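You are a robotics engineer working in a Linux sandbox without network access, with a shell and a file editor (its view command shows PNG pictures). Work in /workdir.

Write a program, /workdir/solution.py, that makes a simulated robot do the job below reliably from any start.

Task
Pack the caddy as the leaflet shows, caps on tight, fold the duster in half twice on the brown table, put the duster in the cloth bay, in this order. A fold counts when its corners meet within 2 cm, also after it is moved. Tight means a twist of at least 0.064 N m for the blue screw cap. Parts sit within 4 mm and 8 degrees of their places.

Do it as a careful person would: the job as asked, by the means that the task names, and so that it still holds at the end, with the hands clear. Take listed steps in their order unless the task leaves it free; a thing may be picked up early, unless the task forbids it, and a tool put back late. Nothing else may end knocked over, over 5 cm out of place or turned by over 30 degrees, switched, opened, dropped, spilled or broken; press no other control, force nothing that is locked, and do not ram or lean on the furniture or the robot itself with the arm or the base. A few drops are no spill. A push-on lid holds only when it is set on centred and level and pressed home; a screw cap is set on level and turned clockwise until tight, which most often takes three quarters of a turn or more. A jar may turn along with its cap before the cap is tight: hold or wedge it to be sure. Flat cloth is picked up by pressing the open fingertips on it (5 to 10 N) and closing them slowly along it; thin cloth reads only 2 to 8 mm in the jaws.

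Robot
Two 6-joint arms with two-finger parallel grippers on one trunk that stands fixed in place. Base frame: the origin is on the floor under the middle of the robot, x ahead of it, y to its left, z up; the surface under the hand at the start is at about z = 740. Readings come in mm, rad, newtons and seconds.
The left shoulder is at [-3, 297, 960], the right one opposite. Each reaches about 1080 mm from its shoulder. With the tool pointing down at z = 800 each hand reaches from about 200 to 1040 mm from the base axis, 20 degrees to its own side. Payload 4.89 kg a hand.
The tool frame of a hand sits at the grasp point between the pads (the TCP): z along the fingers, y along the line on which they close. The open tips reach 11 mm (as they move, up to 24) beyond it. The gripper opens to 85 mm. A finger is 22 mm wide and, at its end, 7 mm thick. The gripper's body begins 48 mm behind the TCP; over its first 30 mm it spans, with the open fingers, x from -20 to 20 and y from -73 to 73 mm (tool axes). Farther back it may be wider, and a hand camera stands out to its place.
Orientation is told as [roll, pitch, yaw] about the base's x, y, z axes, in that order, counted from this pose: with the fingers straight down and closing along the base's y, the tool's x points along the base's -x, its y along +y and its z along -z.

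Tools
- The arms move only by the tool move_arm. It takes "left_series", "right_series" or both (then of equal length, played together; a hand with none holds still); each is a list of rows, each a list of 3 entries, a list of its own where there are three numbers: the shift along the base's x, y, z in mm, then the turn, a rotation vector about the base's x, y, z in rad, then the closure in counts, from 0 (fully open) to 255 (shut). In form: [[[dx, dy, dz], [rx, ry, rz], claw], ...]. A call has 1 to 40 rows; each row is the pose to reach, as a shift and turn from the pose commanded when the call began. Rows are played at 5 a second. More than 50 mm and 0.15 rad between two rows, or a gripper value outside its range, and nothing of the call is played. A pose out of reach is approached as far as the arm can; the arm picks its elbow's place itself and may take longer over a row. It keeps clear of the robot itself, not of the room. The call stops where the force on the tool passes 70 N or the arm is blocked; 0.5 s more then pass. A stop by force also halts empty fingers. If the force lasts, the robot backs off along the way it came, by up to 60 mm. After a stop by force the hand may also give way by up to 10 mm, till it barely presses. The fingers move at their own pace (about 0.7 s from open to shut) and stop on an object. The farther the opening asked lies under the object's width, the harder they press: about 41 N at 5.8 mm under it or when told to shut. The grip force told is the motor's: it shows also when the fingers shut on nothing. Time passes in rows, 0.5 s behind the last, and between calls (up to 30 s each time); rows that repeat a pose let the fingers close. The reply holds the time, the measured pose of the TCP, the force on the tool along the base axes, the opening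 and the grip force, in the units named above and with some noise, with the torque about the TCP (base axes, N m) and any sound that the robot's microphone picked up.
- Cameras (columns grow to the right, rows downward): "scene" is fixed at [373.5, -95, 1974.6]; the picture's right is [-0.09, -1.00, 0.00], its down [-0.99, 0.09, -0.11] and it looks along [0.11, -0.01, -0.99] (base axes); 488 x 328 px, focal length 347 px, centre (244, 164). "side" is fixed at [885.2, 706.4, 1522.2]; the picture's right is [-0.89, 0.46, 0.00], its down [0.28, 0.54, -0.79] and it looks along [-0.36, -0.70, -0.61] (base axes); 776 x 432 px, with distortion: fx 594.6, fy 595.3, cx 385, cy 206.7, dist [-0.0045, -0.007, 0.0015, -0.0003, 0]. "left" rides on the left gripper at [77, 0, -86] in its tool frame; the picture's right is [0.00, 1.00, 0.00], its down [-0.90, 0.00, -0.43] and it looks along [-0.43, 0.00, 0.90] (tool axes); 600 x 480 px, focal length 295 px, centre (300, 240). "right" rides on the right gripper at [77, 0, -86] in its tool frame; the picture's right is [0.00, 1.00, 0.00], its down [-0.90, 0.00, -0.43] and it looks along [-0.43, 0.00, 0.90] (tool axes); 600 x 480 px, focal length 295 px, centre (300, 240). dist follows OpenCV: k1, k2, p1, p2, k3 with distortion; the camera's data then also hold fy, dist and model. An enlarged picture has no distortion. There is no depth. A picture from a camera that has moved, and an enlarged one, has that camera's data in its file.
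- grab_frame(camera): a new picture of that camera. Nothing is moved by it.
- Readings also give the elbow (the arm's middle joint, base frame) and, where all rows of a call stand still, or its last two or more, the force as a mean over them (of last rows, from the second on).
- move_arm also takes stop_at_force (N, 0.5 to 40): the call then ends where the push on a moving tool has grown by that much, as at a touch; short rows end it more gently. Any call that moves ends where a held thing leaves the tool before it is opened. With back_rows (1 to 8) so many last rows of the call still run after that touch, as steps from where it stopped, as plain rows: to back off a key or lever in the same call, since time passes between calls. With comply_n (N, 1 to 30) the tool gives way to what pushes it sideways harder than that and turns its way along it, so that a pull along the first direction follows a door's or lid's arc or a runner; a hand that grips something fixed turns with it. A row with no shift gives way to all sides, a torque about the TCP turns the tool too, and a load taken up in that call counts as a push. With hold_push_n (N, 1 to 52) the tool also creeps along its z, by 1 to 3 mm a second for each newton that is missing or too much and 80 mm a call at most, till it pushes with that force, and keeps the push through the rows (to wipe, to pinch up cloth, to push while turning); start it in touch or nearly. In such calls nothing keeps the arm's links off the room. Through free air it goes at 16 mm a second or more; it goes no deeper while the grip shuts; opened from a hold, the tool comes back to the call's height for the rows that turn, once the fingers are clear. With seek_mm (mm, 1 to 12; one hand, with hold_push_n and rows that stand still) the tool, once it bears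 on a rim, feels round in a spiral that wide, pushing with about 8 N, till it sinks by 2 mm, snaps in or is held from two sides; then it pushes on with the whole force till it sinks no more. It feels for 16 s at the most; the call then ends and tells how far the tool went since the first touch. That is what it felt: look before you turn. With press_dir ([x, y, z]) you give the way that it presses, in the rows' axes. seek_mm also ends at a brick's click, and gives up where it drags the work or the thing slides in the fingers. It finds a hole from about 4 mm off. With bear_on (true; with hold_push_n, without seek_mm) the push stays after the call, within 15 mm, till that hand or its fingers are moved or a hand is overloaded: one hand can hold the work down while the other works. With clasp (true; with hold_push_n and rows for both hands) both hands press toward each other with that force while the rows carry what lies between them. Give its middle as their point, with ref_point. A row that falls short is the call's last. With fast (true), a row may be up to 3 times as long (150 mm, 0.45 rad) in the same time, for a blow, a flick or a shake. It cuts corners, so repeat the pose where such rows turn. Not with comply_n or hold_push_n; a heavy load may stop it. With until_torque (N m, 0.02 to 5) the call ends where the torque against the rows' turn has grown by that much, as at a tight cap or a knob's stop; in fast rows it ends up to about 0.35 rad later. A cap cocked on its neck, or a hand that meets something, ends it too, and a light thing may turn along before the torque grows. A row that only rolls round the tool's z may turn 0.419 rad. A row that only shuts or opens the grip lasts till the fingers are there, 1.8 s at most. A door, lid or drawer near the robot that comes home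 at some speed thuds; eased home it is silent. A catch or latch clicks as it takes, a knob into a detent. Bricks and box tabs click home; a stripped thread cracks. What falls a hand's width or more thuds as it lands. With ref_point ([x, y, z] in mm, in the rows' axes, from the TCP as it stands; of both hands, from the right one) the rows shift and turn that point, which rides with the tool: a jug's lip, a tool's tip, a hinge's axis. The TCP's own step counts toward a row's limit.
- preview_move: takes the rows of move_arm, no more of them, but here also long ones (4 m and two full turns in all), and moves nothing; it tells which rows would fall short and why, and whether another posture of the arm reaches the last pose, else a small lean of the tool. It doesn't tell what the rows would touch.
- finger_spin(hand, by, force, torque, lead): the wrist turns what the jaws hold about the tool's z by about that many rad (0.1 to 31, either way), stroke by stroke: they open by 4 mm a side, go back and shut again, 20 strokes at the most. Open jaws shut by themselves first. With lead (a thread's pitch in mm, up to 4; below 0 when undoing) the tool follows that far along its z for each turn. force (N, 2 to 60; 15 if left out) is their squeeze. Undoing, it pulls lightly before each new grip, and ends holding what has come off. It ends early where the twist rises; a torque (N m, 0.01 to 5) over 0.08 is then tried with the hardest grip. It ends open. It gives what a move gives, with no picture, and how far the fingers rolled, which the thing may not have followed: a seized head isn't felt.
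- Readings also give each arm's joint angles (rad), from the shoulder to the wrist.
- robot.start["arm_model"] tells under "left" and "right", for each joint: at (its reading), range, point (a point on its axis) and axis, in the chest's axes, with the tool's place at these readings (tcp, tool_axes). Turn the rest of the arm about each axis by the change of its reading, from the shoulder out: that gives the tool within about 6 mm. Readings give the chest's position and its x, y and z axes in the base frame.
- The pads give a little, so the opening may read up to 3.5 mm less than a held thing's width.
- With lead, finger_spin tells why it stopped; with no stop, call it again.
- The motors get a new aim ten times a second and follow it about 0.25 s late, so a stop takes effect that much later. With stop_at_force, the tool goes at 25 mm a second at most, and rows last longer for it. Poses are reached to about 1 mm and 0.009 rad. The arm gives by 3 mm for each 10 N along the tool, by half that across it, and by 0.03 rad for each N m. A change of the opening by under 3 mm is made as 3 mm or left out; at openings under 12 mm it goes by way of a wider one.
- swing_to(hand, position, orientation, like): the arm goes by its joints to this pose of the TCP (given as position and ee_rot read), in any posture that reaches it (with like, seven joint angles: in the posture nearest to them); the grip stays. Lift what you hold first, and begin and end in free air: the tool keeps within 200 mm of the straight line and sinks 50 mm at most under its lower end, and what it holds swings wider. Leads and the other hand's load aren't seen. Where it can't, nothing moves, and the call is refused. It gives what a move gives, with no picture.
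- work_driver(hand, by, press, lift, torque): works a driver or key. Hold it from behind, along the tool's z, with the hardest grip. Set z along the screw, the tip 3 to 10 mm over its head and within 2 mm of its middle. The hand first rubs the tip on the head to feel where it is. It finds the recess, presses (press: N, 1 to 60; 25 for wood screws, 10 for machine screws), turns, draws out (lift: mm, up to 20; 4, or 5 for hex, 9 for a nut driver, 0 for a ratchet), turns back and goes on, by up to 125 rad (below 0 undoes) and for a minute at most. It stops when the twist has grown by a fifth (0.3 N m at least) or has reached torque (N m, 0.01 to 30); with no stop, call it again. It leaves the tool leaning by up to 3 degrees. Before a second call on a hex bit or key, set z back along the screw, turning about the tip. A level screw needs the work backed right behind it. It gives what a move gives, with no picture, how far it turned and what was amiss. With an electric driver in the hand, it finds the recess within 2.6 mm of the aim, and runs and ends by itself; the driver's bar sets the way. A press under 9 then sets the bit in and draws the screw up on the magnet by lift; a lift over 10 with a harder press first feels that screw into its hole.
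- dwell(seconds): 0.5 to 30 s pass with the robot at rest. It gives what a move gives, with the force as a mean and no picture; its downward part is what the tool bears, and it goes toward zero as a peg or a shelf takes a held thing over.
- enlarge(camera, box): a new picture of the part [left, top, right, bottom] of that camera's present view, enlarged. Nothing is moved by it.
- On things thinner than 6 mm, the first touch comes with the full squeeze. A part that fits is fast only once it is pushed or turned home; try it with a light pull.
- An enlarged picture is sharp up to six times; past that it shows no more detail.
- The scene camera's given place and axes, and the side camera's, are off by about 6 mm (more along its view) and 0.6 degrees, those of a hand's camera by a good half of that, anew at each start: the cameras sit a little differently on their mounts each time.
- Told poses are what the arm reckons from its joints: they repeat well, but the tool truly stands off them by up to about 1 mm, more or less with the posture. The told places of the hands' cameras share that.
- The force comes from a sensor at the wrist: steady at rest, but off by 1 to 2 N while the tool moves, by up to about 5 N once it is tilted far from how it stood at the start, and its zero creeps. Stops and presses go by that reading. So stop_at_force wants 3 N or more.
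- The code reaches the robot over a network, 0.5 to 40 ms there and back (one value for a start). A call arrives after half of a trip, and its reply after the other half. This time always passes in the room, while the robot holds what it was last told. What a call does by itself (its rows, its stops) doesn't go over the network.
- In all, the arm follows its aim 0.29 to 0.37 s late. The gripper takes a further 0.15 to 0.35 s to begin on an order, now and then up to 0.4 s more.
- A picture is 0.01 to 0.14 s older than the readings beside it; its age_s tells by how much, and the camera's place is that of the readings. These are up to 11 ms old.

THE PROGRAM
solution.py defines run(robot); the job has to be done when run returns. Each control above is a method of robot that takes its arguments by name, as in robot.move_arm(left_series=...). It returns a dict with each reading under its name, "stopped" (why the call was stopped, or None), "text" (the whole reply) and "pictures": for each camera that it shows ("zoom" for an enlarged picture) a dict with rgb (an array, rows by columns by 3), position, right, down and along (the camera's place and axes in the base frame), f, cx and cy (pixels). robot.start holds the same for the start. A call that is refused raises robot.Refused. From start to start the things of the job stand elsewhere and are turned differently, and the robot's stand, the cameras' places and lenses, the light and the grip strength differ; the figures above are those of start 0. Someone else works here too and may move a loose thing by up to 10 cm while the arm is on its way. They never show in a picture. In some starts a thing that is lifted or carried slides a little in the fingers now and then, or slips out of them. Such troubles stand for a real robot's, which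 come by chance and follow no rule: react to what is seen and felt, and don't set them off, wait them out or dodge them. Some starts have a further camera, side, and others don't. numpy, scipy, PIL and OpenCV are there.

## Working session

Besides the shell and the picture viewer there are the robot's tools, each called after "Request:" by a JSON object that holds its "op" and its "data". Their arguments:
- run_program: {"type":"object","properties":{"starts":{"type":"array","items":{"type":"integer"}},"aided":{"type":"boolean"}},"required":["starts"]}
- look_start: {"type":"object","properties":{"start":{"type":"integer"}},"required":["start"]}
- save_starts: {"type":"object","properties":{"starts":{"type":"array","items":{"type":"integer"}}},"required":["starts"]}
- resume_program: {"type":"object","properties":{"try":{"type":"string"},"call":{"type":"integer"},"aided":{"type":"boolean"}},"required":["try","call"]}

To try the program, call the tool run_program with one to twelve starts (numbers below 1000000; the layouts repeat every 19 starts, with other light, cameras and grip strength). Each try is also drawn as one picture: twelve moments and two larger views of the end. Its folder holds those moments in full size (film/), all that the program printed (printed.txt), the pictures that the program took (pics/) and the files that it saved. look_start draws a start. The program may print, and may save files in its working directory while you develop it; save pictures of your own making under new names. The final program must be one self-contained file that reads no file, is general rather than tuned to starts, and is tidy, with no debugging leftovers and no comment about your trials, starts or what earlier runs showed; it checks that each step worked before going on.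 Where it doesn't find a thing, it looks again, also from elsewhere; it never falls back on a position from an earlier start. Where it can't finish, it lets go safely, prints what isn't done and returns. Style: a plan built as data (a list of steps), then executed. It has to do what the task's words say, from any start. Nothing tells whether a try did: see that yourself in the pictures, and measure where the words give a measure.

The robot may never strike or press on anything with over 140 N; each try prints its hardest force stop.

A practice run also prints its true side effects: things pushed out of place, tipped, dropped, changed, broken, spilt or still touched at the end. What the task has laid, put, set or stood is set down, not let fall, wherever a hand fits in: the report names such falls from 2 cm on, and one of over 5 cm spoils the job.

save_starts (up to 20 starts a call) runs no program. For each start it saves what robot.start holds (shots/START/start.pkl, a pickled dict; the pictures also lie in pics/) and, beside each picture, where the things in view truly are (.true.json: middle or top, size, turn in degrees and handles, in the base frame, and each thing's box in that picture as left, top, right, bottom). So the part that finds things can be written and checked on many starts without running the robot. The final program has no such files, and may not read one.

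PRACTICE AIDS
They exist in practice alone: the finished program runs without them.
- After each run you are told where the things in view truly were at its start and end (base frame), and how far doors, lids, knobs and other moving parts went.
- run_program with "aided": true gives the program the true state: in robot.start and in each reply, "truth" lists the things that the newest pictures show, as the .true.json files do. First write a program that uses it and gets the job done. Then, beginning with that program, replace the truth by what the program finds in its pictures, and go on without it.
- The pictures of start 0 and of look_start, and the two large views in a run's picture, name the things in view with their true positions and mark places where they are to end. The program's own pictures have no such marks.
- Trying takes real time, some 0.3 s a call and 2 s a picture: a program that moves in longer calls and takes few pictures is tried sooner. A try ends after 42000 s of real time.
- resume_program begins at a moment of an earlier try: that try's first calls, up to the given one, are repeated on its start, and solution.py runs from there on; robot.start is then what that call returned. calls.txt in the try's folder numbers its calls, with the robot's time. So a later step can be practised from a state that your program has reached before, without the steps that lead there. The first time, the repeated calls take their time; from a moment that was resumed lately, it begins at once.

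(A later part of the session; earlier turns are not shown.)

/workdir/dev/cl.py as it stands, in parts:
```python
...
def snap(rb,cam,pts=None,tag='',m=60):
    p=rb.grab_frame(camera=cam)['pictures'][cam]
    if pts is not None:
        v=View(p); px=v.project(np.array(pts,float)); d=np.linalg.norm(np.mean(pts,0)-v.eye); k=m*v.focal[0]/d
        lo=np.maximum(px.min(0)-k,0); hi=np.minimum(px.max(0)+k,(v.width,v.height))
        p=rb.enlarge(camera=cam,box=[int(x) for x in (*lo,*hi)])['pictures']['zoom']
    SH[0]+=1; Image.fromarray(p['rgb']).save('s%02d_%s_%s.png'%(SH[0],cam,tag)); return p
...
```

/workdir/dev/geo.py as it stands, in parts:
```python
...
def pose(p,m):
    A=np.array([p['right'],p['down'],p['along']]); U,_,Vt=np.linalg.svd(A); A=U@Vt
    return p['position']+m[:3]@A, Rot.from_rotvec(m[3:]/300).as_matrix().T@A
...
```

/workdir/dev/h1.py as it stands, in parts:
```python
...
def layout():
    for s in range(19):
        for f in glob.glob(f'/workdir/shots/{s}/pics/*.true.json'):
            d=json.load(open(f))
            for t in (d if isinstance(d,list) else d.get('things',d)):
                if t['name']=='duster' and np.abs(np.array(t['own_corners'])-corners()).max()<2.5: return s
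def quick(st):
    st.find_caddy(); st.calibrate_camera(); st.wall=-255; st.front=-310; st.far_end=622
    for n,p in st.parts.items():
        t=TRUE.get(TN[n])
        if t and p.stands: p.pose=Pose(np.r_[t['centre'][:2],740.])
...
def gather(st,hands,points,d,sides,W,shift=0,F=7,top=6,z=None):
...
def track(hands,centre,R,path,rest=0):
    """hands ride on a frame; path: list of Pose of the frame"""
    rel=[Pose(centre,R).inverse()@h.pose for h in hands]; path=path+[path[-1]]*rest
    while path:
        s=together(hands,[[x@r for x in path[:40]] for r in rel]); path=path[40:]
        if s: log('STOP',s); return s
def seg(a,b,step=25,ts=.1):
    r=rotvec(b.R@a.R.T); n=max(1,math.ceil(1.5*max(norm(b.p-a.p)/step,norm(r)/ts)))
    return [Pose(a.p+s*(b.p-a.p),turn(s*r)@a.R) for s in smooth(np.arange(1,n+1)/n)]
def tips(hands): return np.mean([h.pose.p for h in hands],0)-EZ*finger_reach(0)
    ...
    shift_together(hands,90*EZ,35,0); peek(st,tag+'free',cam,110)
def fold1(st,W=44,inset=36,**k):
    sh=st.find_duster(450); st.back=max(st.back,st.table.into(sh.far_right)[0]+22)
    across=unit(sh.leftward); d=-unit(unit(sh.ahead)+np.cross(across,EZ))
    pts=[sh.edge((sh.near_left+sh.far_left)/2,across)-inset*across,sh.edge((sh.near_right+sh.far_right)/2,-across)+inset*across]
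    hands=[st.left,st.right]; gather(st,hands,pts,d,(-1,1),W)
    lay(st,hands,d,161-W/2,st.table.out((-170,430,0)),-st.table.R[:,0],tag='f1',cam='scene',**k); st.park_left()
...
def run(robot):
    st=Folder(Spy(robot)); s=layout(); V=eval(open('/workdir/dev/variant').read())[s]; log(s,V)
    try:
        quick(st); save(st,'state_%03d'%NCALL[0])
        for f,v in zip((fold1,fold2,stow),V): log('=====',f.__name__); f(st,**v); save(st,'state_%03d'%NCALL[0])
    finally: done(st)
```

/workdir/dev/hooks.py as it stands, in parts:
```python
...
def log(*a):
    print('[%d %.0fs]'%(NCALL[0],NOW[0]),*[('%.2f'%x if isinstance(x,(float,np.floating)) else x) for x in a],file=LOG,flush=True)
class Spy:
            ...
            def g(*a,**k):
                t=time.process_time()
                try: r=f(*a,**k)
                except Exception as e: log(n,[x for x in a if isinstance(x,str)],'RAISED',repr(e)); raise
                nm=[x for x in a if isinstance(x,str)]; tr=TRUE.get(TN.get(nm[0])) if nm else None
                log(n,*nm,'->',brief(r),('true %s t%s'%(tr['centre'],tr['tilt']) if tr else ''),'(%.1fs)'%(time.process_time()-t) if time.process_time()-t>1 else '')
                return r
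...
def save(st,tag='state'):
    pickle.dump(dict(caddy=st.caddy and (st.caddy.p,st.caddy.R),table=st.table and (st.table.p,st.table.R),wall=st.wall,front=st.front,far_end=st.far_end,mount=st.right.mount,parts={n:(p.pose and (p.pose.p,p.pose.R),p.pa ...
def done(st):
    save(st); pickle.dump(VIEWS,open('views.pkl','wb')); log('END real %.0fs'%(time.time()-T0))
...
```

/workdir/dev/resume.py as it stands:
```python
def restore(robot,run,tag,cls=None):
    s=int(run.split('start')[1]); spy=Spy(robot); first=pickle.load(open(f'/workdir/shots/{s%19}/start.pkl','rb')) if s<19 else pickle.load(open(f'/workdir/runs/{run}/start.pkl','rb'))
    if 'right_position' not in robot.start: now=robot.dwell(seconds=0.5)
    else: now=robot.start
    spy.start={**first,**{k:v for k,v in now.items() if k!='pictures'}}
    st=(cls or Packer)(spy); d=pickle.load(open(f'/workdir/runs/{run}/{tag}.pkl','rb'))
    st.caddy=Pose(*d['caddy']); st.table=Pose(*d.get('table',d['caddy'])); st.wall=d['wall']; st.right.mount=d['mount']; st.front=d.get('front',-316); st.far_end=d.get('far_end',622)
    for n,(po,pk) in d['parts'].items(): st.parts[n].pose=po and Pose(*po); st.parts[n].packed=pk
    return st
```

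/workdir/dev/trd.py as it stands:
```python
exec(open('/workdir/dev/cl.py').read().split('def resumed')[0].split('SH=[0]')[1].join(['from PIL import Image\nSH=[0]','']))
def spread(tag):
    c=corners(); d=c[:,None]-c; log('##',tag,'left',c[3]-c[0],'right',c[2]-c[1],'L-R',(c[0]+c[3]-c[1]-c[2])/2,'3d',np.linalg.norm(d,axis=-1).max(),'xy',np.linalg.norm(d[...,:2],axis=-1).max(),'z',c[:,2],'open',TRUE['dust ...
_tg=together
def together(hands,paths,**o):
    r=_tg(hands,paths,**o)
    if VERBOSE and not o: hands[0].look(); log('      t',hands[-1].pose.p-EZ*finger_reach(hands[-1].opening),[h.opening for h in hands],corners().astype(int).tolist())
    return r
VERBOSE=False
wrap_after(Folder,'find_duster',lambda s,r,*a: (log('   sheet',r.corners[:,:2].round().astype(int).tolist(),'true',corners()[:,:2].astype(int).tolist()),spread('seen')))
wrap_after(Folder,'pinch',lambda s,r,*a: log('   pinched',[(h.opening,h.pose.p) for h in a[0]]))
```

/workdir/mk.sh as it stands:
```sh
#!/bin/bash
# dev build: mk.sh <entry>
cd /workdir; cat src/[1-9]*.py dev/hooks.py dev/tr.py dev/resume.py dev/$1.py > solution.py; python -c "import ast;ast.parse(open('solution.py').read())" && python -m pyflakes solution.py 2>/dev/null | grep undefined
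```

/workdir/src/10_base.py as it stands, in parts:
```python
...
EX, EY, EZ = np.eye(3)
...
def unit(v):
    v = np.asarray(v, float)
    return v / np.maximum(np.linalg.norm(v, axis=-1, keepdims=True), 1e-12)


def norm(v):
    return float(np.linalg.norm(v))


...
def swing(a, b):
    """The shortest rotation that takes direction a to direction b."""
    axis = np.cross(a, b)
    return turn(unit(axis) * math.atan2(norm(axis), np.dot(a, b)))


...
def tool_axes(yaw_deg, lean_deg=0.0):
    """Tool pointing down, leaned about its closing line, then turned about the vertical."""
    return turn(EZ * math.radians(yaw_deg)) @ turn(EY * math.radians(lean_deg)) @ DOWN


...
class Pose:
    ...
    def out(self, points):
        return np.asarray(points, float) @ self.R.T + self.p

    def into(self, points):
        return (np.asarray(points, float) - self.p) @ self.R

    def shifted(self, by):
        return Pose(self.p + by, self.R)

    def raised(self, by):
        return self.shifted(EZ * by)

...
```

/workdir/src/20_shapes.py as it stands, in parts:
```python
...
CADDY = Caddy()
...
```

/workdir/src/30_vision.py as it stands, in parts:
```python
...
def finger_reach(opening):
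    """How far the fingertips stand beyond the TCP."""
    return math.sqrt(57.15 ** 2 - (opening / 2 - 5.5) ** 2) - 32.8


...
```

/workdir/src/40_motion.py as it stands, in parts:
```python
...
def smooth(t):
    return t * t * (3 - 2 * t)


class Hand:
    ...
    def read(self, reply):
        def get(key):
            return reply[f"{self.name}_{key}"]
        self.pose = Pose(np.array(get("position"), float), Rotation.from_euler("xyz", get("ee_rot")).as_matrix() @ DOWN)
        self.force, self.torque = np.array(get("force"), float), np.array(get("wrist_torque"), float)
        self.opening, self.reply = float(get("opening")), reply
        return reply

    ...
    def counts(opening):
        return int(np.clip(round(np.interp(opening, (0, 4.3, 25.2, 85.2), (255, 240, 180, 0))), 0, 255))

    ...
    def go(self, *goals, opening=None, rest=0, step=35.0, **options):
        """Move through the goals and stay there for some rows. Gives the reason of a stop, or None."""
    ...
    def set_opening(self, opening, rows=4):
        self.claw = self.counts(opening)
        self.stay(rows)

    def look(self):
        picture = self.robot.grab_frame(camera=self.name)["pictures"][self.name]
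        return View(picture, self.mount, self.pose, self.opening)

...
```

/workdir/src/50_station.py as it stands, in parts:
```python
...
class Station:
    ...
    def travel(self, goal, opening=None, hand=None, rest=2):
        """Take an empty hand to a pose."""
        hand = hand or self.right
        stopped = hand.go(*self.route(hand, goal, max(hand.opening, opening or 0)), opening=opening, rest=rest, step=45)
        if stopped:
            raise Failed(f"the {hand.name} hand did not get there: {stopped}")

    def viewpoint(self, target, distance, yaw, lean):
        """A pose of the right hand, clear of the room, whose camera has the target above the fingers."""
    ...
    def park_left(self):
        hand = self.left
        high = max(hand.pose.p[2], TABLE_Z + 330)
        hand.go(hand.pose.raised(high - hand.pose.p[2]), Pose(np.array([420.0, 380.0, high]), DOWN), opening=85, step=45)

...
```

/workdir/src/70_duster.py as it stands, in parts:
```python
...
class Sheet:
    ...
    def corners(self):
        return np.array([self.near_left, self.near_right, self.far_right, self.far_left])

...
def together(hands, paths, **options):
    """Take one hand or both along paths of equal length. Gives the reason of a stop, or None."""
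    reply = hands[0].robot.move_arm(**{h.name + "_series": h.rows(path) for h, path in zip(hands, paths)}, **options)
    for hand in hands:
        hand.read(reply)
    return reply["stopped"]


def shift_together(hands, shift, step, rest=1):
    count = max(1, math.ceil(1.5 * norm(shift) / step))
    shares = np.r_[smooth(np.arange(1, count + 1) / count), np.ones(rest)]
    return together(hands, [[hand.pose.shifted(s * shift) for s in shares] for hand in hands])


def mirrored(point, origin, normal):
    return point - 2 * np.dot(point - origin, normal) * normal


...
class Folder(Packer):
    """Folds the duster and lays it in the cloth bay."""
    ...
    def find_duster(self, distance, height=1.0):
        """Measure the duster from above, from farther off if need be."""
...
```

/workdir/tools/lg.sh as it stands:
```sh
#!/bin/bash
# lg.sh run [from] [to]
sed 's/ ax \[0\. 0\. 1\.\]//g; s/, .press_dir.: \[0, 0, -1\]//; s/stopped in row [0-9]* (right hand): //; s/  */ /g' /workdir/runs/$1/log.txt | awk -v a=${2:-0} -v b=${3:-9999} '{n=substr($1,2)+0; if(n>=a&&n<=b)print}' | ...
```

View /workdir/view/b.png

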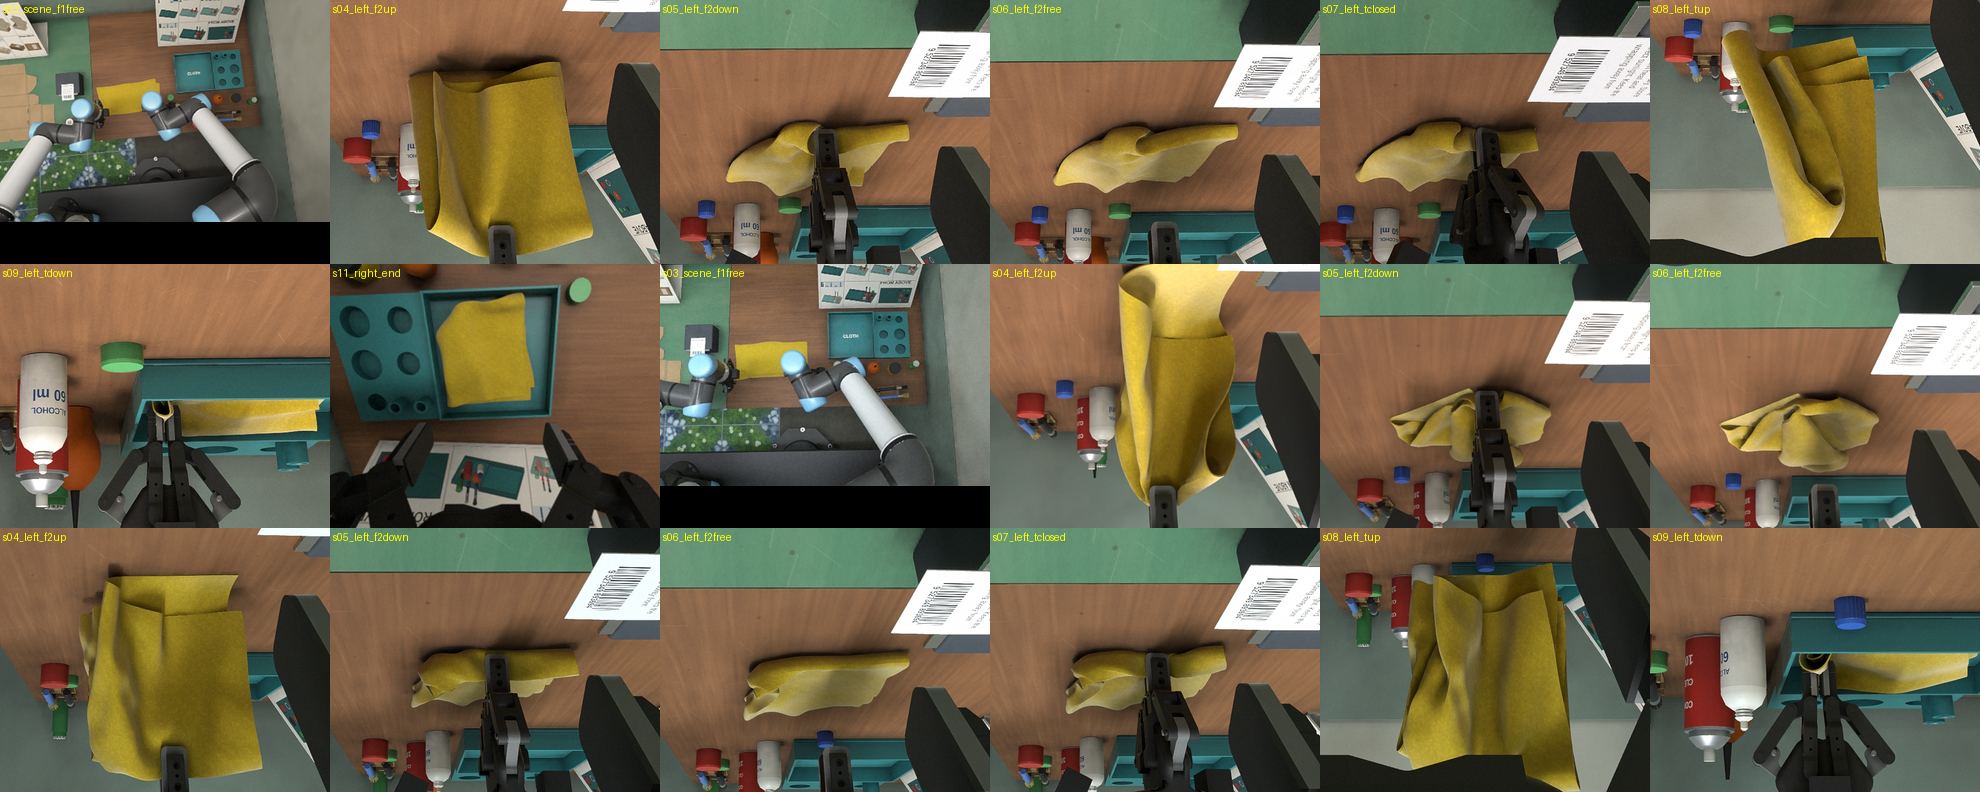

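```bash
cd /workdir && cat > dev/h2.py <<'E'
exec(open('/workdir/dev/h1.py').read().split('def fold1')[0])
REF=[None]
def peek(st,tag,cam=None,off=60,m=130,way=None):
    if cam: snap(st.robot,cam,[st.right.pose.out(EZ*off)] if cam=='left' else None,tag,m)
    else: st.right.look()
    c=corners(); d=c[:,None]-c; way=-EY if way is None else way; B=np.c_[np.cross(way,EZ),way,EZ]
    log('##',tag,'3d %.0f'%np.linalg.norm(d,axis=-1).max(),'rel',((c[1:]-c[0])@B).round().astype(int).tolist(),'z0',int(c[0,2]),'top',int(TRUE['duster']['top_z']),'w',st.right.opening)
def flip(st,hands,origin,d,shorts,h,release,sweep,H=100):
    paths=[]
    for hand,short in zip(hands,shorts):
        a=hand.pose; g=mirrored(a.p,origin,d)-d*short; g[2]=st.table_z+finger_reach(0)+h
        paths.append([Pose(a.p+(g-a.p)*smooth(t)+EZ*H*math.sin(math.pi*t)**.9,a.R) for t in np.linspace(0,1,24)[1:]])
    s=together(hands,paths); s and log('STOP',s)
    for hand in hands: hand.claw=hand.counts(release)
    shift_together(hands,0*EZ,1,4); shift_together(hands,d*sweep,8); shift_together(hands,90*EZ,35,0)
def fold1(st,away=False,shorts=(14,20),inset=62,W=36):
    sh=st.find_duster(450); st.back=max(st.back,st.table.into(sh.far_right)[0]+30)
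    across=unit(sh.leftward); d=unit(unit(sh.ahead)+np.cross(across,EZ))*(1 if away else -1)
    l,r=(sh.near_left,sh.near_right) if away else (sh.far_left,sh.far_right)
    pts=[sh.edge(p,-d)+d*(W/2-3) for p in (l-inset*across,r+inset*across)]
    hands=[st.left,st.right]; gather(st,hands,pts,d,(1,-1) if away else (-1,1),W,shift=W/2+1)
    flip(st,hands,sh.middle,d,shorts,16,16,45); st.park_left(); st.away=away
def fold2(st,W=42,inset=80,short=26,iron=8,sweep=52):
    sh=st.find_duster(380,4); c=corners(); log('## f1 left',c[3]-c[0],'right',c[2]-c[1])
    r,l=(sh.far_right,sh.far_left) if st.away else (sh.near_right,sh.near_left); d=unit(l-r); ex=np.cross(d,EZ)*(-1 if st.away else 1)
    p=sh.edge(r+ex*inset,-d)+d*(W/2-3)
    gather(st,[st.right],[p],d,(-1,),W,shift=W/2+1)
    flip(st,[st.right],(l+r)/2,d,[short],20,20,sweep); peek(st,'f2')
    if iron:
        h=st.right; h.claw=255; a=Pose(np.r_[(l+ex*22-d*85)[:2],st.table_z+finger_reach(0)+iron],h.pose.R)
        h.go(a.raised(60),a.raised(8),a.shifted(d*25),step=30); h.go(a.shifted(d*95),step=10); h.go(h.pose.raised(100)); peek(st,'ironed')
def stow(st,W=40,e=3,shift=.5,off=0,mode='hang',H=75):
    sh=st.find_duster(300,10); d=-unit(sh.leftward); h=st.right; mid=(sh.near_right+sh.far_right)/2+unit(sh.ahead)*off*(1 if st.away else -1)
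    edge=sh.edge(mid,d); length=(edge-sh.edge(sh.middle,-d))@d; peek(st,'before',way=d)
    st.left.go(Pose(st.table.out((-290,380,170)),tool_axes(-60,-35)),opening=85) if 0 else None
    gather(st,[h],[edge-d*(W/2-e)],d,(1,),W,shift=-shift*W,top=10); peek(st,'closed',way=d)
    bay=st.caddy@Pose(CADDY.BAY); way=-bay.R[:,1]; M=swing(d,way); c=tips([h]); now=Pose(c)
    end=bay.p+way*(99-24)+np.cross(EZ,way)*((c-sh.middle)@np.cross(EZ,d))+EZ*6; L=length-W+8
    if mode=='hang':
        up=Pose(c-d*40+EZ*(L+45)); track([h],c,np.eye(3),seg(now,up,22),1); peek(st,'up',way=d); c=tips([h])
        first=Pose(end-way*(L+70)+EZ*(L+30),M); path=seg(Pose(c),first,30)+[first]*2
        path+=[Pose(end-way*(L+70)*(1-s)+EZ*(L+30)*(1-s)**.9,M) for s in smooth(np.linspace(0,1,19)[1:])]
    else:
        a=Pose(c+d*30+EZ*H); b=Pose(end-way*190+EZ*(H-6),M); e1=Pose(end-way*45+EZ*(H-20),M)
        path=seg(now,a,15)+seg(a,b,18)+seg(b,e1,18)+seg(e1,Pose(end,M),12)
    track([h],c,np.eye(3),path,1); peek(st,'down',way=way)
    h.set_opening(18); shift_together([h],way*6,7); shift_together([h],130*EZ,35,0)
    st.travel(st.viewpoint(bay.p,300,0,8),85); peek(st,'end',way=way)
def run(robot):
    st=Folder(Spy(robot)); s=layout(); V=eval(open('/workdir/dev/variant').read())[s]; log(s,V)
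    try:
        quick(st); save(st,'state_%03d'%NCALL[0])
        for f,v in zip((fold1,fold2,stow),V): log('=====',f.__name__); f(st,**v); save(st,'state_%03d'%NCALL[0])
    finally: done(st)
E
cat > dev/variant <<'E'
{0:[{},dict(inset=60),dict()],
1:[{},dict(inset=60,W=52,short=34,sweep=62),dict(off=20)],
3:[{},dict(),dict(W=52,e=10)],
7:[{},dict(W=52,short=34,sweep=62),dict(shift=0)],
4:[dict(away=True,shorts=(16,16)),dict(inset=60),dict(mode='drag')],
5:[dict(away=True,shorts=(16,16)),dict(inset=60,W=52,short=34,sweep=62),dict(mode='drag',off=20)],
13:[dict(away=True,shorts=(16,16)),dict(),dict(mode='drag',W=52,e=10)],
17:[dict(away=True,shorts=(16,16)),dict(W=52,short=34,sweep=62),dict(mode='drag',shift=0)],
}
E
./mk.sh h2; cat > tools/cl.sh <<'E'
#!/bin/bash
cd /workdir; for r in runs/$1_*; do echo "== $r"; W=150 tools/lg.sh $(basename $r) | grep -v "move_arm {'\|sheet\|=====\|## seen\|caddy\|END" | cut -d' ' -f3- | sed 's/np.float64//g; s/, /,/g'; tail -1 $r/printed.txt; done
E
chmod +x tools/cl.sh
```

```text
(no output)
```

Request:
{"op": "run_program", "data": {"starts": [0,1,3,7,4,5,13,17], "aided": true}}

```text
start 0: the program ran to its end; ended at 197 s after 66 calls; force stops 0; side effects: none; picture: runs/023_start0/film.png
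truly, at the start (base frame, mm): dropper bottle middle [524.0, -175.0, 785.0], turned 159.0 degrees; red spray can middle [521.0, -246.0, 793.0], turned -53.0 degrees; dust blower middle [550.0, -386.0, 796.0], turned -77.0 degrees; polish jar middle [549.0, -483.0, 764.0], turned -93.0 degrees; swab tube middle [526.0, -563.0, 778.0], turned -131.0 degrees; soft dusting brush middle [442.0, -434.0, 759.0], turned -2.0 degrees; stiff flux brush middle [478.0, -435.0, 759.0], turned -2.0 degrees; blue screw cap middle [465.0, -153.0, 750.0], turned -114.0 degrees; red snap cap middle [433.0, -266.0, 755.0], turned -157.0 degrees; green push cap middle [587.0, -145.0, 748.0], turned 104.0 degrees; duster middle [630.0, 72.0, 741.0], its own corners [[440.0, 213.0, 742.0], [489.0, -107.0, 741.0], [809.0, -63.0, 741.0], [760.0, 256.0, 741.0]], 100% lying open; brown table top [744.0, -170.0, 740.0], turned -90.0 degrees; cloth bay top [709.0, -283.0, 746.0], turned -90.0 degrees; brush rest middle [461.0, -420.0, 749.0], turned -92.0 degrees; teal caddy middle [709.0, -360.0, 766.0], turned -90.0 degrees; label middle [652.0, 375.0, 815.0], turned -90.0 degrees
truly, at the end (base frame, mm): dropper bottle middle [524.0, -175.0, 785.0], turned 159.0 degrees; red spray can middle [521.0, -246.0, 793.0], turned -53.0 degrees; dust blower middle [550.0, -386.0, 796.0], turned -77.0 degrees; polish jar middle [549.0, -483.0, 764.0], turned -93.0 degrees; swab tube middle [526.0, -563.0, 778.0], turned -131.0 degrees; soft dusting brush middle [442.0, -434.0, 759.0], turned -2.0 degrees; stiff flux brush middle [478.0, -435.0, 759.0], turned -2.0 degrees; blue screw cap middle [465.0, -153.0, 750.0], turned -114.0 degrees; red snap cap middle [433.0, -266.0, 755.0], turned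 -157.0 degrees; green push cap middle [587.0, -145.0, 748.0], turned 104.0 degrees; duster middle [727.0, -199.0, 762.0], its own corners [[671.0, -112.0, 741.0], [663.0, -143.0, 754.0], [657.0, -133.0, 742.0], [670.0, -120.0, 743.0]], 24% lying open; brown table top [744.0, -170.0, 740.0], turned -90.0 degrees; cloth bay top [709.0, -283.0, 746.0], turned -90.0 degrees; teal caddy middle [709.0, -360.0, 766.0], turned -90.0 degrees; cleaning kit leaflet middle [967.0, -317.0, 873.0], turned -92.0 degrees; wire reel middle [504.0, 395.0, 750.0], turned -90.0 degrees
truly, parts that move: mailer right inner wall turns from 90 (shut) to 0 (open) degrees: 0 at the start, 0 to 0 on the way, 0 at the end

start 1: the program ran to its end; ended at 203 s after 66 calls; force stops 0; side effects: none; picture: runs/023_start1/film.png
truly, at the start (base frame, mm): dropper bottle middle [515.0, -220.0, 785.0], turned 104.0 degrees; red spray can middle [499.0, -285.0, 793.0], turned -97.0 degrees; dust blower middle [504.0, -374.0, 796.0], turned -99.0 degrees; polish jar middle [503.0, -467.0, 764.0], turned -89.0 degrees; swab tube middle [515.0, -548.0, 778.0], turned -178.0 degrees; soft dusting brush middle [380.0, -454.0, 759.0], turned 5.0 degrees; stiff flux brush middle [416.0, -451.0, 759.0], turned 5.0 degrees; blue screw cap middle [461.0, -177.0, 750.0], turned -1.0 degrees; red snap cap middle [403.0, -265.0, 755.0], turned -92.0 degrees; green push cap middle [402.0, -334.0, 748.0], turned 150.0 degrees; duster middle [589.0, 70.0, 741.0], its own corners [[439.0, 253.0, 742.0], [410.0, -69.0, 741.0], [731.0, -105.0, 741.0], [760.0, 216.0, 741.0]], 100% lying open; brown table top [694.0, -170.0, 740.0], turned -90.0 degrees; cloth bay top [659.0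, -283.0, 746.0], turned -90.0 degrees; brush rest middle [397.0, -438.0, 749.0], turned -85.0 degrees; teal caddy middle [659.0, -360.0, 766.0], turned -90.0 degrees; label middle [602.0, 375.0, 815.0], turned -90.0 degrees
truly, at the end (base frame, mm): dropper bottle middle [515.0, -220.0, 785.0], turned 104.0 degrees; red spray can middle [499.0, -285.0, 793.0], turned -97.0 degrees; dust blower middle [504.0, -374.0, 796.0], turned -99.0 degrees; polish jar middle [503.0, -467.0, 764.0], turned -89.0 degrees; swab tube middle [515.0, -548.0, 778.0], turned -178.0 degrees; soft dusting brush middle [380.0, -454.0, 759.0], turned 5.0 degrees; stiff flux brush middle [416.0, -451.0, 759.0], turned 5.0 degrees; blue screw cap middle [461.0, -177.0, 750.0], turned -1.0 degrees; red snap cap middle [403.0, -265.0, 755.0], turned -92.0 degrees; green push cap middle [402.0, -334.0, 748.0], turned 150.0 degrees; duster middle [654.0, -219.0, 760.0], its own corners [[562.0, -163.0, 743.0], [584.0, -187.0, 791.0], [583.0, -157.0, 766.0], [563.0, -156.0, 749.0]], 24% lying open; brown table top [694.0, -170.0, 740.0], turned -90.0 degrees; cloth bay top [659.0, -283.0, 746.0], turned -90.0 degrees; teal caddy middle [659.0, -360.0, 766.0], turned -90.0 degrees; cleaning kit leaflet middle [889.0, -353.0, 873.0], turned -90.0 degrees; label middle [602.0, 375.0, 815.0], turned -90.0 degrees
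truly, parts that move: mailer right inner wall turns from 90 (shut) to 0 (open) degrees: 0 at the start, 0 to 0 on the way, 0 at the end

start 3: the program ran to its end; ended at 207 s after 68 calls; force stops 0; side effects: none; picture: runs/023_start3/film.png
truly, at the start (base frame, mm): dropper bottle middle [615.0, -258.0, 785.0], turned -92.0 degrees; red spray can middle [586.0, -331.0, 793.0], turned -90.0 degrees; dust blower middle [604.0, -444.0, 796.0], turned -102.0 degrees; polish jar middle [602.0, -536.0, 764.0], turned -87.0 degrees; swab tube middle [499.0, -617.0, 778.0], turned -28.0 degrees; soft dusting brush middle [486.0, -509.0, 759.0], turned 0.0 degrees; stiff flux brush middle [522.0, -509.0, 759.0], turned 0.0 degrees; blue screw cap middle [699.0, -194.0, 750.0], turned -167.0 degrees; red snap cap middle [510.0, -319.0, 755.0], turned 51.0 degrees; green push cap middle [527.0, -398.0, 748.0], turned 42.0 degrees; duster middle [707.0, -5.0, 741.0], its own corners [[530.0, 153.0, 742.0], [550.0, -170.0, 741.0], [873.0, -156.0, 741.0], [853.0, 166.0, 741.0]], 100% lying open; brown table top [794.0, -220.0, 740.0], turned -90.0 degrees; cloth bay top [759.0, -333.0, 746.0], turned -90.0 degrees; brush rest middle [505.0, -494.0, 749.0], turned -90.0 degrees; label middle [702.0, 325.0, 815.0], turned -90.0 degrees; wire reel middle [554.0, 345.0, 750.0], turned -90.0 degrees
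truly, at the end (base frame, mm): dropper bottle middle [615.0, -258.0, 785.0], turned -92.0 degrees; red spray can middle [586.0, -331.0, 793.0], turned -90.0 degrees; dust blower middle [604.0, -444.0, 796.0], turned -102.0 degrees; polish jar middle [602.0, -536.0, 764.0], turned -87.0 degrees; swab tube middle [499.0, -617.0, 778.0], turned -28.0 degrees; soft dusting brush middle [486.0, -509.0, 759.0], turned 0.0 degrees; stiff flux brush middle [522.0, -509.0, 759.0], turned 0.0 degrees; blue screw cap middle [708.0, -215.0, 750.0], turned 175.0 degrees; red snap cap middle [510.0, -319.0, 755.0], turned 51.0 degrees; green push cap middle [527.0, -398.0, 748.0], turned 42.0 degrees; duster middle [761.0, -241.0, 764.0], its own corners [[689.0, -165.0, 741.0], [698.0, -172.0, 751.0], [700.0, -162.0, 742.0], [707.0, -167.0, 741.0]], 22% lying open; brown table top [794.0, -220.0, 740.0], turned -90.0 degrees; cloth bay top [759.0, -333.0, 746.0], turned -90.0 degrees; teal caddy middle [759.0, -410.0, 766.0], turned -90.0 degrees; cleaning kit leaflet middle [999.0, -317.0, 873.0], turned -90.0 degrees; wire reel middle [554.0, 345.0, 750.0], turned -90.0 degrees
truly, parts that move: mailer right front ear turns from 90 (shut) to 0 (open) degrees: -0 at the start, -0 to -0 on the way, -0 at the end

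start 7: the program ran to its end; ended at 205 s after 66 calls; force stops 0; side effects: none; picture: runs/023_start7/film.png
truly, at the start (base frame, mm): dropper bottle middle [461.0, -157.0, 785.0], turned -103.0 degrees; red spray can middle [311.0, -93.0, 793.0], turned 116.0 degrees; dust blower middle [427.0, -336.0, 796.0], turned -159.0 degrees; polish jar middle [452.0, -419.0, 764.0], turned -75.0 degrees; swab tube middle [486.0, -579.0, 778.0], turned 178.0 degrees; soft dusting brush middle [340.0, -473.0, 759.0], turned -8.0 degrees; stiff flux brush middle [376.0, -478.0, 759.0], turned -8.0 degrees; blue screw cap middle [468.0, -216.0, 750.0], turned -124.0 degrees; red snap cap middle [345.0, -271.0, 755.0], turned 174.0 degrees; green push cap middle [337.0, -332.0, 748.0], turned 151.0 degrees; duster middle [533.0, 80.0, 741.0], its own corners [[368.0, 249.0, 742.0], [367.0, -74.0, 741.0], [690.0, -82.0, 741.0], [691.0, 241.0, 741.0]], 100% lying open; brown table top [644.0, -170.0, 740.0], turned -90.0 degrees; cloth bay top [609.0, -283.0, 746.0], turned -90.0 degrees; brush rest middle [361.0, -461.0, 749.0], turned -98.0 degrees; teal caddy middle [609.0, -360.0, 766.0], turned -90.0 degrees; cleaning kit leaflet middle [830.0, -310.0, 873.0], turned -89.0 degrees
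truly, at the end (base frame, mm): dropper bottle middle [461.0, -157.0, 785.0], turned -103.0 degrees; red spray can middle [311.0, -93.0, 793.0], turned 116.0 degrees; dust blower middle [427.0, -336.0, 796.0], turned -159.0 degrees; polish jar middle [452.0, -419.0, 764.0], turned -75.0 degrees; swab tube middle [486.0, -579.0, 778.0], turned 178.0 degrees; soft dusting brush middle [340.0, -473.0, 759.0], turned -8.0 degrees; stiff flux brush middle [376.0, -478.0, 759.0], turned -8.0 degrees; blue screw cap middle [468.0, -216.0, 750.0], turned -124.0 degrees; red snap cap middle [345.0, -271.0, 755.0], turned 174.0 degrees; green push cap middle [337.0, -332.0, 748.0], turned 151.0 degrees; duster middle [626.0, -187.0, 765.0], its own corners [[540.0, -132.0, 742.0], [608.0, -152.0, 780.0], [661.0, -67.0, 741.0], [627.0, -58.0, 749.0]], 27% lying open; brown table top [644.0, -170.0, 740.0], turned -90.0 degrees; cloth bay top [609.0, -283.0, 746.0], turned -90.0 degrees; teal caddy middle [609.0, -360.0, 766.0], turned -90.0 degrees; cleaning kit leaflet middle [830.0, -310.0, 873.0], turned -89.0 degrees; label middle [552.0, 375.0, 815.0], turned -90.0 degrees

start 4: the program crashed; ended at 112 s after 36 calls; force stops 0; side effects: none; picture: runs/023_start4/film.png
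truly, at the start (base frame, mm): dropper bottle middle [474.0, -166.0, 785.0], turned 12.0 degrees; red spray can middle [602.0, -267.0, 793.0], turned -123.0 degrees; dust blower middle [589.0, -367.0, 796.0], turned -97.0 degrees; polish jar middle [593.0, -482.0, 764.0], turned -112.0 degrees; swab tube middle [577.0, -556.0, 778.0], turned -37.0 degrees; soft dusting brush middle [494.0, -460.0, 759.0], turned 0.0 degrees; stiff flux brush middle [530.0, -460.0, 759.0], turned 0.0 degrees; blue screw cap middle [538.0, -230.0, 750.0], turned 104.0 degrees; red snap cap middle [593.0, -157.0, 755.0], turned -96.0 degrees; green push cap middle [526.0, -328.0, 748.0], turned -92.0 degrees; duster middle [669.0, 82.0, 741.0], its own corners [[504.0, 251.0, 742.0], [503.0, -72.0, 741.0], [826.0, -80.0, 741.0], [827.0, 243.0, 741.0]], 100% lying open; brown table top [794.0, -170.0, 740.0], turned -90.0 degrees; cloth bay top [759.0, -283.0, 746.0], turned -90.0 degrees; brush rest middle [513.0, -445.0, 749.0], turned -90.0 degrees; teal caddy middle [759.0, -360.0, 766.0], turned -90.0 degrees
truly, at the end (base frame, mm): dropper bottle middle [474.0, -166.0, 785.0], turned 12.0 degrees; red spray can middle [602.0, -267.0, 793.0], turned -123.0 degrees; dust blower middle [589.0, -367.0, 796.0], turned -97.0 degrees; polish jar middle [593.0, -482.0, 764.0], turned -112.0 degrees; swab tube middle [577.0, -556.0, 778.0], turned -37.0 degrees; soft dusting brush middle [494.0, -460.0, 759.0], turned 0.0 degrees; stiff flux brush middle [530.0, -460.0, 759.0], turned 0.0 degrees; blue screw cap middle [538.0, -230.0, 750.0], turned 104.0 degrees; red snap cap middle [593.0, -157.0, 755.0], turned -96.0 degrees; green push cap middle [526.0, -328.0, 748.0], turned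 -92.0 degrees; duster middle [749.0, 82.0, 743.0], its own corners [[835.0, 239.0, 754.0], [830.0, -71.0, 748.0], [822.0, -79.0, 741.0], [822.0, 245.0, 741.0]], 51% lying open; brown table top [794.0, -170.0, 740.0], turned -90.0 degrees; cloth bay top [759.0, -283.0, 746.0], turned -90.0 degrees; wire reel middle [554.0, 395.0, 750.0], turned -90.0 degrees; label middle [702.0, 375.0, 815.0], turned -90.0 degrees; mailer right inner wall middle [606.0, 511.0, 741.0], turned to 0.0 degrees (shut 90.0, open 0.0)
truly, parts that move: mailer right inner wall turns from 90 (shut) to 0 (open) degrees: 0 at the start, 0 to 0 on the way, 0 at the end
Traceback (most recent call last):
  File "solution.py", line 1787, in run
    for f,v in zip((fold1,fold2,stow),V): log('=====',f.__name__); f(st,**v); save(st,'state_%03d'%NCALL[0])
                                                                   ~^^^^^^^^
  File "solution.py", line 1758, in fold2
    sh=st.find_duster(380,4); c=corners(); log('## f1 left',c[3]-c[0],'right',c[2]-c[1])
  File "solution.py", line 1714, in g
    r=o(s,*a,**k); f(s,r,*a); return r
  File "solution.py", line 1545, in find_duster
    self.travel(self.viewpoint(target, distance + more, yaw, 8), opening=85, rest=3)
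    ~~~~~~~~~~~^^^^^^^^^^^^^^^^^^^^^^^^^^^^^^^^^^^^^^^^^^^^^^^^^^^^^^^^^^^^^^^^^^^^^
  File "solution.py", line 817, in travel
    stopped = hand.go(*self.route(hand, goal, max(hand.opening, opening or 0)), opening=opening, rest=rest, step=45)
                       ~~~~~~~~~~^^^^^^^^^^^^^^^^^^^^^^^^^^^^^^^^^^^^^^^^^^^^^
  File "solution.py", line 811, in route
    raise Failed("no free way for the hand")
<run_path>.Failed: no free way for the hand

start 5: the program crashed; ended at 145 s after 48 calls; force stops 0; side effects: none; picture: runs/023_start5/film.png
truly, at the start (base frame, mm): dropper bottle middle [490.0, -253.0, 785.0], turned -91.0 degrees; red spray can middle [410.0, -316.0, 793.0], turned -112.0 degrees; dust blower middle [463.0, -393.0, 796.0], turned -94.0 degrees; polish jar middle [505.0, -501.0, 764.0], turned -76.0 degrees; swab tube middle [474.0, -586.0, 778.0], turned 179.0 degrees; soft dusting brush middle [390.0, -510.0, 759.0], turned -2.0 degrees; stiff flux brush middle [426.0, -512.0, 759.0], turned -2.0 degrees; blue screw cap middle [426.0, -248.0, 750.0], turned 37.0 degrees; red snap cap middle [378.0, -186.0, 755.0], turned -165.0 degrees; green push cap middle [385.0, -390.0, 748.0], turned -117.0 degrees; duster middle [568.0, 45.0, 741.0], its own corners [[392.0, 204.0, 742.0], [411.0, -119.0, 741.0], [733.0, -107.0, 741.0], [715.0, 215.0, 741.0]], 100% lying open; brown table top [694.0, -220.0, 740.0], turned -90.0 degrees; cloth bay top [659.0, -333.0, 746.0], turned -90.0 degrees; brush rest middle [410.0, -496.0, 749.0], turned -92.0 degrees; teal caddy middle [659.0, -410.0, 766.0], turned -90.0 degrees
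truly, at the end (base frame, mm): dropper bottle middle [490.0, -253.0, 785.0], turned -91.0 degrees; red spray can middle [410.0, -316.0, 793.0], turned -112.0 degrees; dust blower middle [463.0, -393.0, 796.0], turned -94.0 degrees; polish jar middle [505.0, -501.0, 764.0], turned -76.0 degrees; swab tube middle [474.0, -586.0, 778.0], turned 179.0 degrees; soft dusting brush middle [390.0, -510.0, 759.0], turned -2.0 degrees; stiff flux brush middle [426.0, -512.0, 759.0], turned -2.0 degrees; blue screw cap middle [426.0, -248.0, 750.0], turned 37.0 degrees; red snap cap middle [378.0, -186.0, 755.0], turned -165.0 degrees; green push cap middle [385.0, -390.0, 748.0], turned -117.0 degrees; duster middle [652.0, 153.0, 747.0], its own corners [[704.0, 249.0, 751.0], [679.0, 262.0, 757.0], [676.0, 240.0, 772.0], [693.0, 248.0, 741.0]], 25% lying open; brown table top [694.0, -220.0, 740.0], turned -90.0 degrees; cloth bay top [659.0, -333.0, 746.0], turned -90.0 degrees; label feeder middle [645.0, 326.0, 777.0], turned -89.0 degrees; label middle [603.0, 326.0, 815.0], turned -89.0 degrees; wire reel middle [454.0, 345.0, 750.0], turned -90.0 degrees
truly, parts that move: mailer right inner wall turns from 90 (shut) to 0 (open) degrees: 0 at the start, 0 to 0 on the way, 0 at the end
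Traceback (most recent call last):
  File "solution.py", line 1787, in run
    for f,v in zip((fold1,fold2,stow),V): log('=====',f.__name__); f(st,**v); save(st,'state_%03d'%NCALL[0])
                                                                   ~^^^^^^^^
  File "solution.py", line 1767, in stow
    sh=st.find_duster(300,10); d=-unit(sh.leftward); h=st.right; mid=(sh.near_right+sh.far_right)/2+unit(sh.ahead)*off*(1 if st.away else -1)
  File "solution.py", line 1714, in g
    r=o(s,*a,**k); f(s,r,*a); return r
  File "solution.py", line 1545, in find_duster
    self.travel(self.viewpoint(target, distance + more, yaw, 8), opening=85, rest=3)
    ~~~~~~~~~~~^^^^^^^^^^^^^^^^^^^^^^^^^^^^^^^^^^^^^^^^^^^^^^^^^^^^^^^^^^^^^^^^^^^^^
  File "solution.py", line 817, in travel
    stopped = hand.go(*self.route(hand, goal, max(hand.opening, opening or 0)), opening=opening, rest=rest, step=45)
                       ~~~~~~~~~~^^^^^^^^^^^^^^^^^^^^^^^^^^^^^^^^^^^^^^^^^^^^^
  File "solution.py", line 811, in route
    raise Failed("no free way for the hand")
<run_path>.Failed: no free way for the hand

start 13: the program crashed; ended at 142 s after 50 calls; force stops 0; side effects: none; picture: runs/023_start13/film.png
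truly, at the start (base frame, mm): dropper bottle middle [565.0, -187.0, 785.0], turned -88.0 degrees; red spray can middle [542.0, -266.0, 793.0], turned -173.0 degrees; dust blower middle [551.0, -347.0, 796.0], turned -88.0 degrees; polish jar middle [548.0, -441.0, 764.0], turned 179.0 degrees; swab tube middle [564.0, -539.0, 778.0], turned -58.0 degrees; soft dusting brush middle [439.0, -449.0, 759.0], turned 10.0 degrees; stiff flux brush middle [474.0, -443.0, 759.0], turned 10.0 degrees; blue screw cap middle [447.0, -64.0, 750.0], turned -178.0 degrees; red snap cap middle [457.0, -243.0, 755.0], turned 103.0 degrees; green push cap middle [444.0, -320.0, 748.0], turned 74.0 degrees; duster middle [641.0, 62.0, 741.0], its own corners [[468.0, 224.0, 742.0], [481.0, -99.0, 741.0], [803.0, -93.0, 741.0], [791.0, 230.0, 741.0]], 100% lying open; brown table top [744.0, -170.0, 740.0], turned -90.0 degrees; cloth bay top [709.0, -283.0, 746.0], turned -90.0 degrees; brush rest middle [454.0, -431.0, 749.0], turned -80.0 degrees; teal caddy middle [709.0, -360.0, 766.0], turned -90.0 degrees
truly, at the end (base frame, mm): dropper bottle middle [565.0, -187.0, 785.0], turned -88.0 degrees; red spray can middle [542.0, -266.0, 793.0], turned -173.0 degrees; dust blower middle [551.0, -347.0, 796.0], turned -88.0 degrees; polish jar middle [548.0, -441.0, 764.0], turned 179.0 degrees; swab tube middle [564.0, -539.0, 778.0], turned -58.0 degrees; soft dusting brush middle [439.0, -449.0, 759.0], turned 10.0 degrees; stiff flux brush middle [474.0, -443.0, 759.0], turned 10.0 degrees; blue screw cap middle [447.0, -64.0, 750.0], turned -178.0 degrees; red snap cap middle [457.0, -243.0, 755.0], turned 103.0 degrees; green push cap middle [444.0, -320.0, 748.0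], turned 74.0 degrees; duster middle [721.0, 146.0, 745.0], its own corners [[803.0, 224.0, 741.0], [799.0, 225.0, 744.0], [791.0, 218.0, 754.0], [786.0, 228.0, 741.0]], 27% lying open; brown table top [744.0, -170.0, 740.0], turned -90.0 degrees; cloth bay top [709.0, -283.0, 746.0], turned -90.0 degrees; label feeder middle [695.0, 375.0, 777.0], turned -90.0 degrees; label middle [652.0, 375.0, 815.0], turned -90.0 degrees; wire reel middle [504.0, 395.0, 750.0], turned -90.0 degrees
truly, parts that move: mailer right inner wall turns from 90 (shut) to 0 (open) degrees: 0 at the start, 0 to 0 on the way, 0 at the end; mailer right front ear turns from 90 (shut) to 0 (open) degrees: -0 at the start, -0 to -0 on the way, -0 at the end
Traceback (most recent call last):
  File "solution.py", line 1787, in run
    for f,v in zip((fold1,fold2,stow),V): log('=====',f.__name__); f(st,**v); save(st,'state_%03d'%NCALL[0])
                                                                   ~^^^^^^^^
  File "solution.py", line 1767, in stow
    sh=st.find_duster(300,10); d=-unit(sh.leftward); h=st.right; mid=(sh.near_right+sh.far_right)/2+unit(sh.ahead)*off*(1 if st.away else -1)
  File "solution.py", line 1714, in g
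    r=o(s,*a,**k); f(s,r,*a); return r
  File "solution.py", line 1545, in find_duster
    self.travel(self.viewpoint(target, distance + more, yaw, 8), opening=85, rest=3)
    ~~~~~~~~~~~^^^^^^^^^^^^^^^^^^^^^^^^^^^^^^^^^^^^^^^^^^^^^^^^^^^^^^^^^^^^^^^^^^^^^
  File "solution.py", line 817, in travel
    stopped = hand.go(*self.route(hand, goal, max(hand.opening, opening or 0)), opening=opening, rest=rest, step=45)
                       ~~~~~~~~~~^^^^^^^^^^^^^^^^^^^^^^^^^^^^^^^^^^^^^^^^^^^^^
  File "solution.py", line 811, in route
    raise Failed("no free way for the hand")
<run_path>.Failed: no free way for the hand

start 17: the program crashed; ended at 193 s after 63 calls; force stops 0; side effects: kit cloth is still touched; picture: runs/023_start17/film.png
truly, at the start (base frame, mm): dropper bottle middle [563.0, -271.0, 785.0], turned -45.0 degrees; red spray can middle [550.0, -368.0, 793.0], turned -81.0 degrees; dust blower middle [554.0, -477.0, 796.0], turned -87.0 degrees; polish jar middle [556.0, -574.0, 764.0], turned -4.0 degrees; swab tube middle [525.0, -687.0, 778.0], turned 27.0 degrees; soft dusting brush middle [455.0, -563.0, 759.0], turned 4.0 degrees; stiff flux brush middle [490.0, -561.0, 759.0], turned 4.0 degrees; blue screw cap middle [461.0, -249.0, 750.0], turned -167.0 degrees; red snap cap middle [451.0, -333.0, 755.0], turned -28.0 degrees; green push cap middle [480.0, -407.0, 748.0], turned -111.0 degrees; duster middle [611.0, -9.0, 741.0], its own corners [[438.0, 153.0, 742.0], [450.0, -170.0, 741.0], [773.0, -164.0, 741.0], [761.0, 158.0, 741.0]], 100% lying open; brown table top [744.0, -270.0, 740.0], turned -90.0 degrees; cloth bay top [709.0, -383.0, 746.0], turned -90.0 degrees; brush rest middle [472.0, -547.0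, 749.0], turned -86.0 degrees
truly, at the end (base frame, mm): dropper bottle middle [563.0, -271.0, 785.0], turned -45.0 degrees; red spray can middle [550.0, -368.0, 793.0], turned -81.0 degrees; dust blower middle [554.0, -477.0, 796.0], turned -87.0 degrees; polish jar middle [556.0, -574.0, 764.0], turned -4.0 degrees; swab tube middle [525.0, -687.0, 778.0], turned 27.0 degrees; soft dusting brush middle [455.0, -563.0, 759.0], turned 4.0 degrees; stiff flux brush middle [490.0, -561.0, 759.0], turned 4.0 degrees; blue screw cap middle [461.0, -249.0, 750.0], turned -167.0 degrees; red snap cap middle [451.0, -333.0, 755.0], turned -28.0 degrees; green push cap middle [480.0, -407.0, 748.0], turned -111.0 degrees; duster middle [699.0, -199.0, 770.0], its own corners [[776.0, -120.0, 741.0], [773.0, -135.0, 745.0], [765.0, -148.0, 746.0], [758.0, -117.0, 741.0]], 20% lying open; brown table top [744.0, -270.0, 740.0], turned -90.0 degrees; cloth bay top [709.0, -383.0, 746.0], turned -90.0 degrees; teal caddy middle [709.0, -460.0, 766.0], turned -90.0 degrees; cleaning kit leaflet middle [954.0, -472.0, 873.0], turned -87.0 degrees; wire reel middle [504.0, 295.0, 750.0], turned -90.0 degrees
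truly, parts that move: mailer right front ear turns from 90 (shut) to 0 (open) degrees: -0 at the start, -0 to -0 on the way, -0 at the end; mailer right inner wall turns from 90 (shut) to 0 (open) degrees: 0 at the start, 0 to 0 on the way, 0 at the end
Traceback (most recent call last):
  File "solution.py", line 1787, in run
    for f,v in zip((fold1,fold2,stow),V): log('=====',f.__name__); f(st,**v); save(st,'state_%03d'%NCALL[0])
                                                                   ~^^^^^^^^
  File "solution.py", line 1780, in stow
    track([h],c,np.eye(3),path,1); peek(st,'down',way=way)
    ~~~~~^^^^^^^^^^^^^^^^^^^^^^^^
  File "<string>", line 35, in track
  File "<string>", line 6, in together
  File "solution.py", line 1501, in together
    reply = hands[0].robot.move_arm(**{h.name + "_series": h.rows(path) for h, path in zip(hands, paths)}, **options)
  File "solution.py", line 1657, in call
    r=getattr(s.r,n)(**k); NCALL[0]+=1; s.note(r)
Refused: row 1 steps farther than a row can; nothing moved
```

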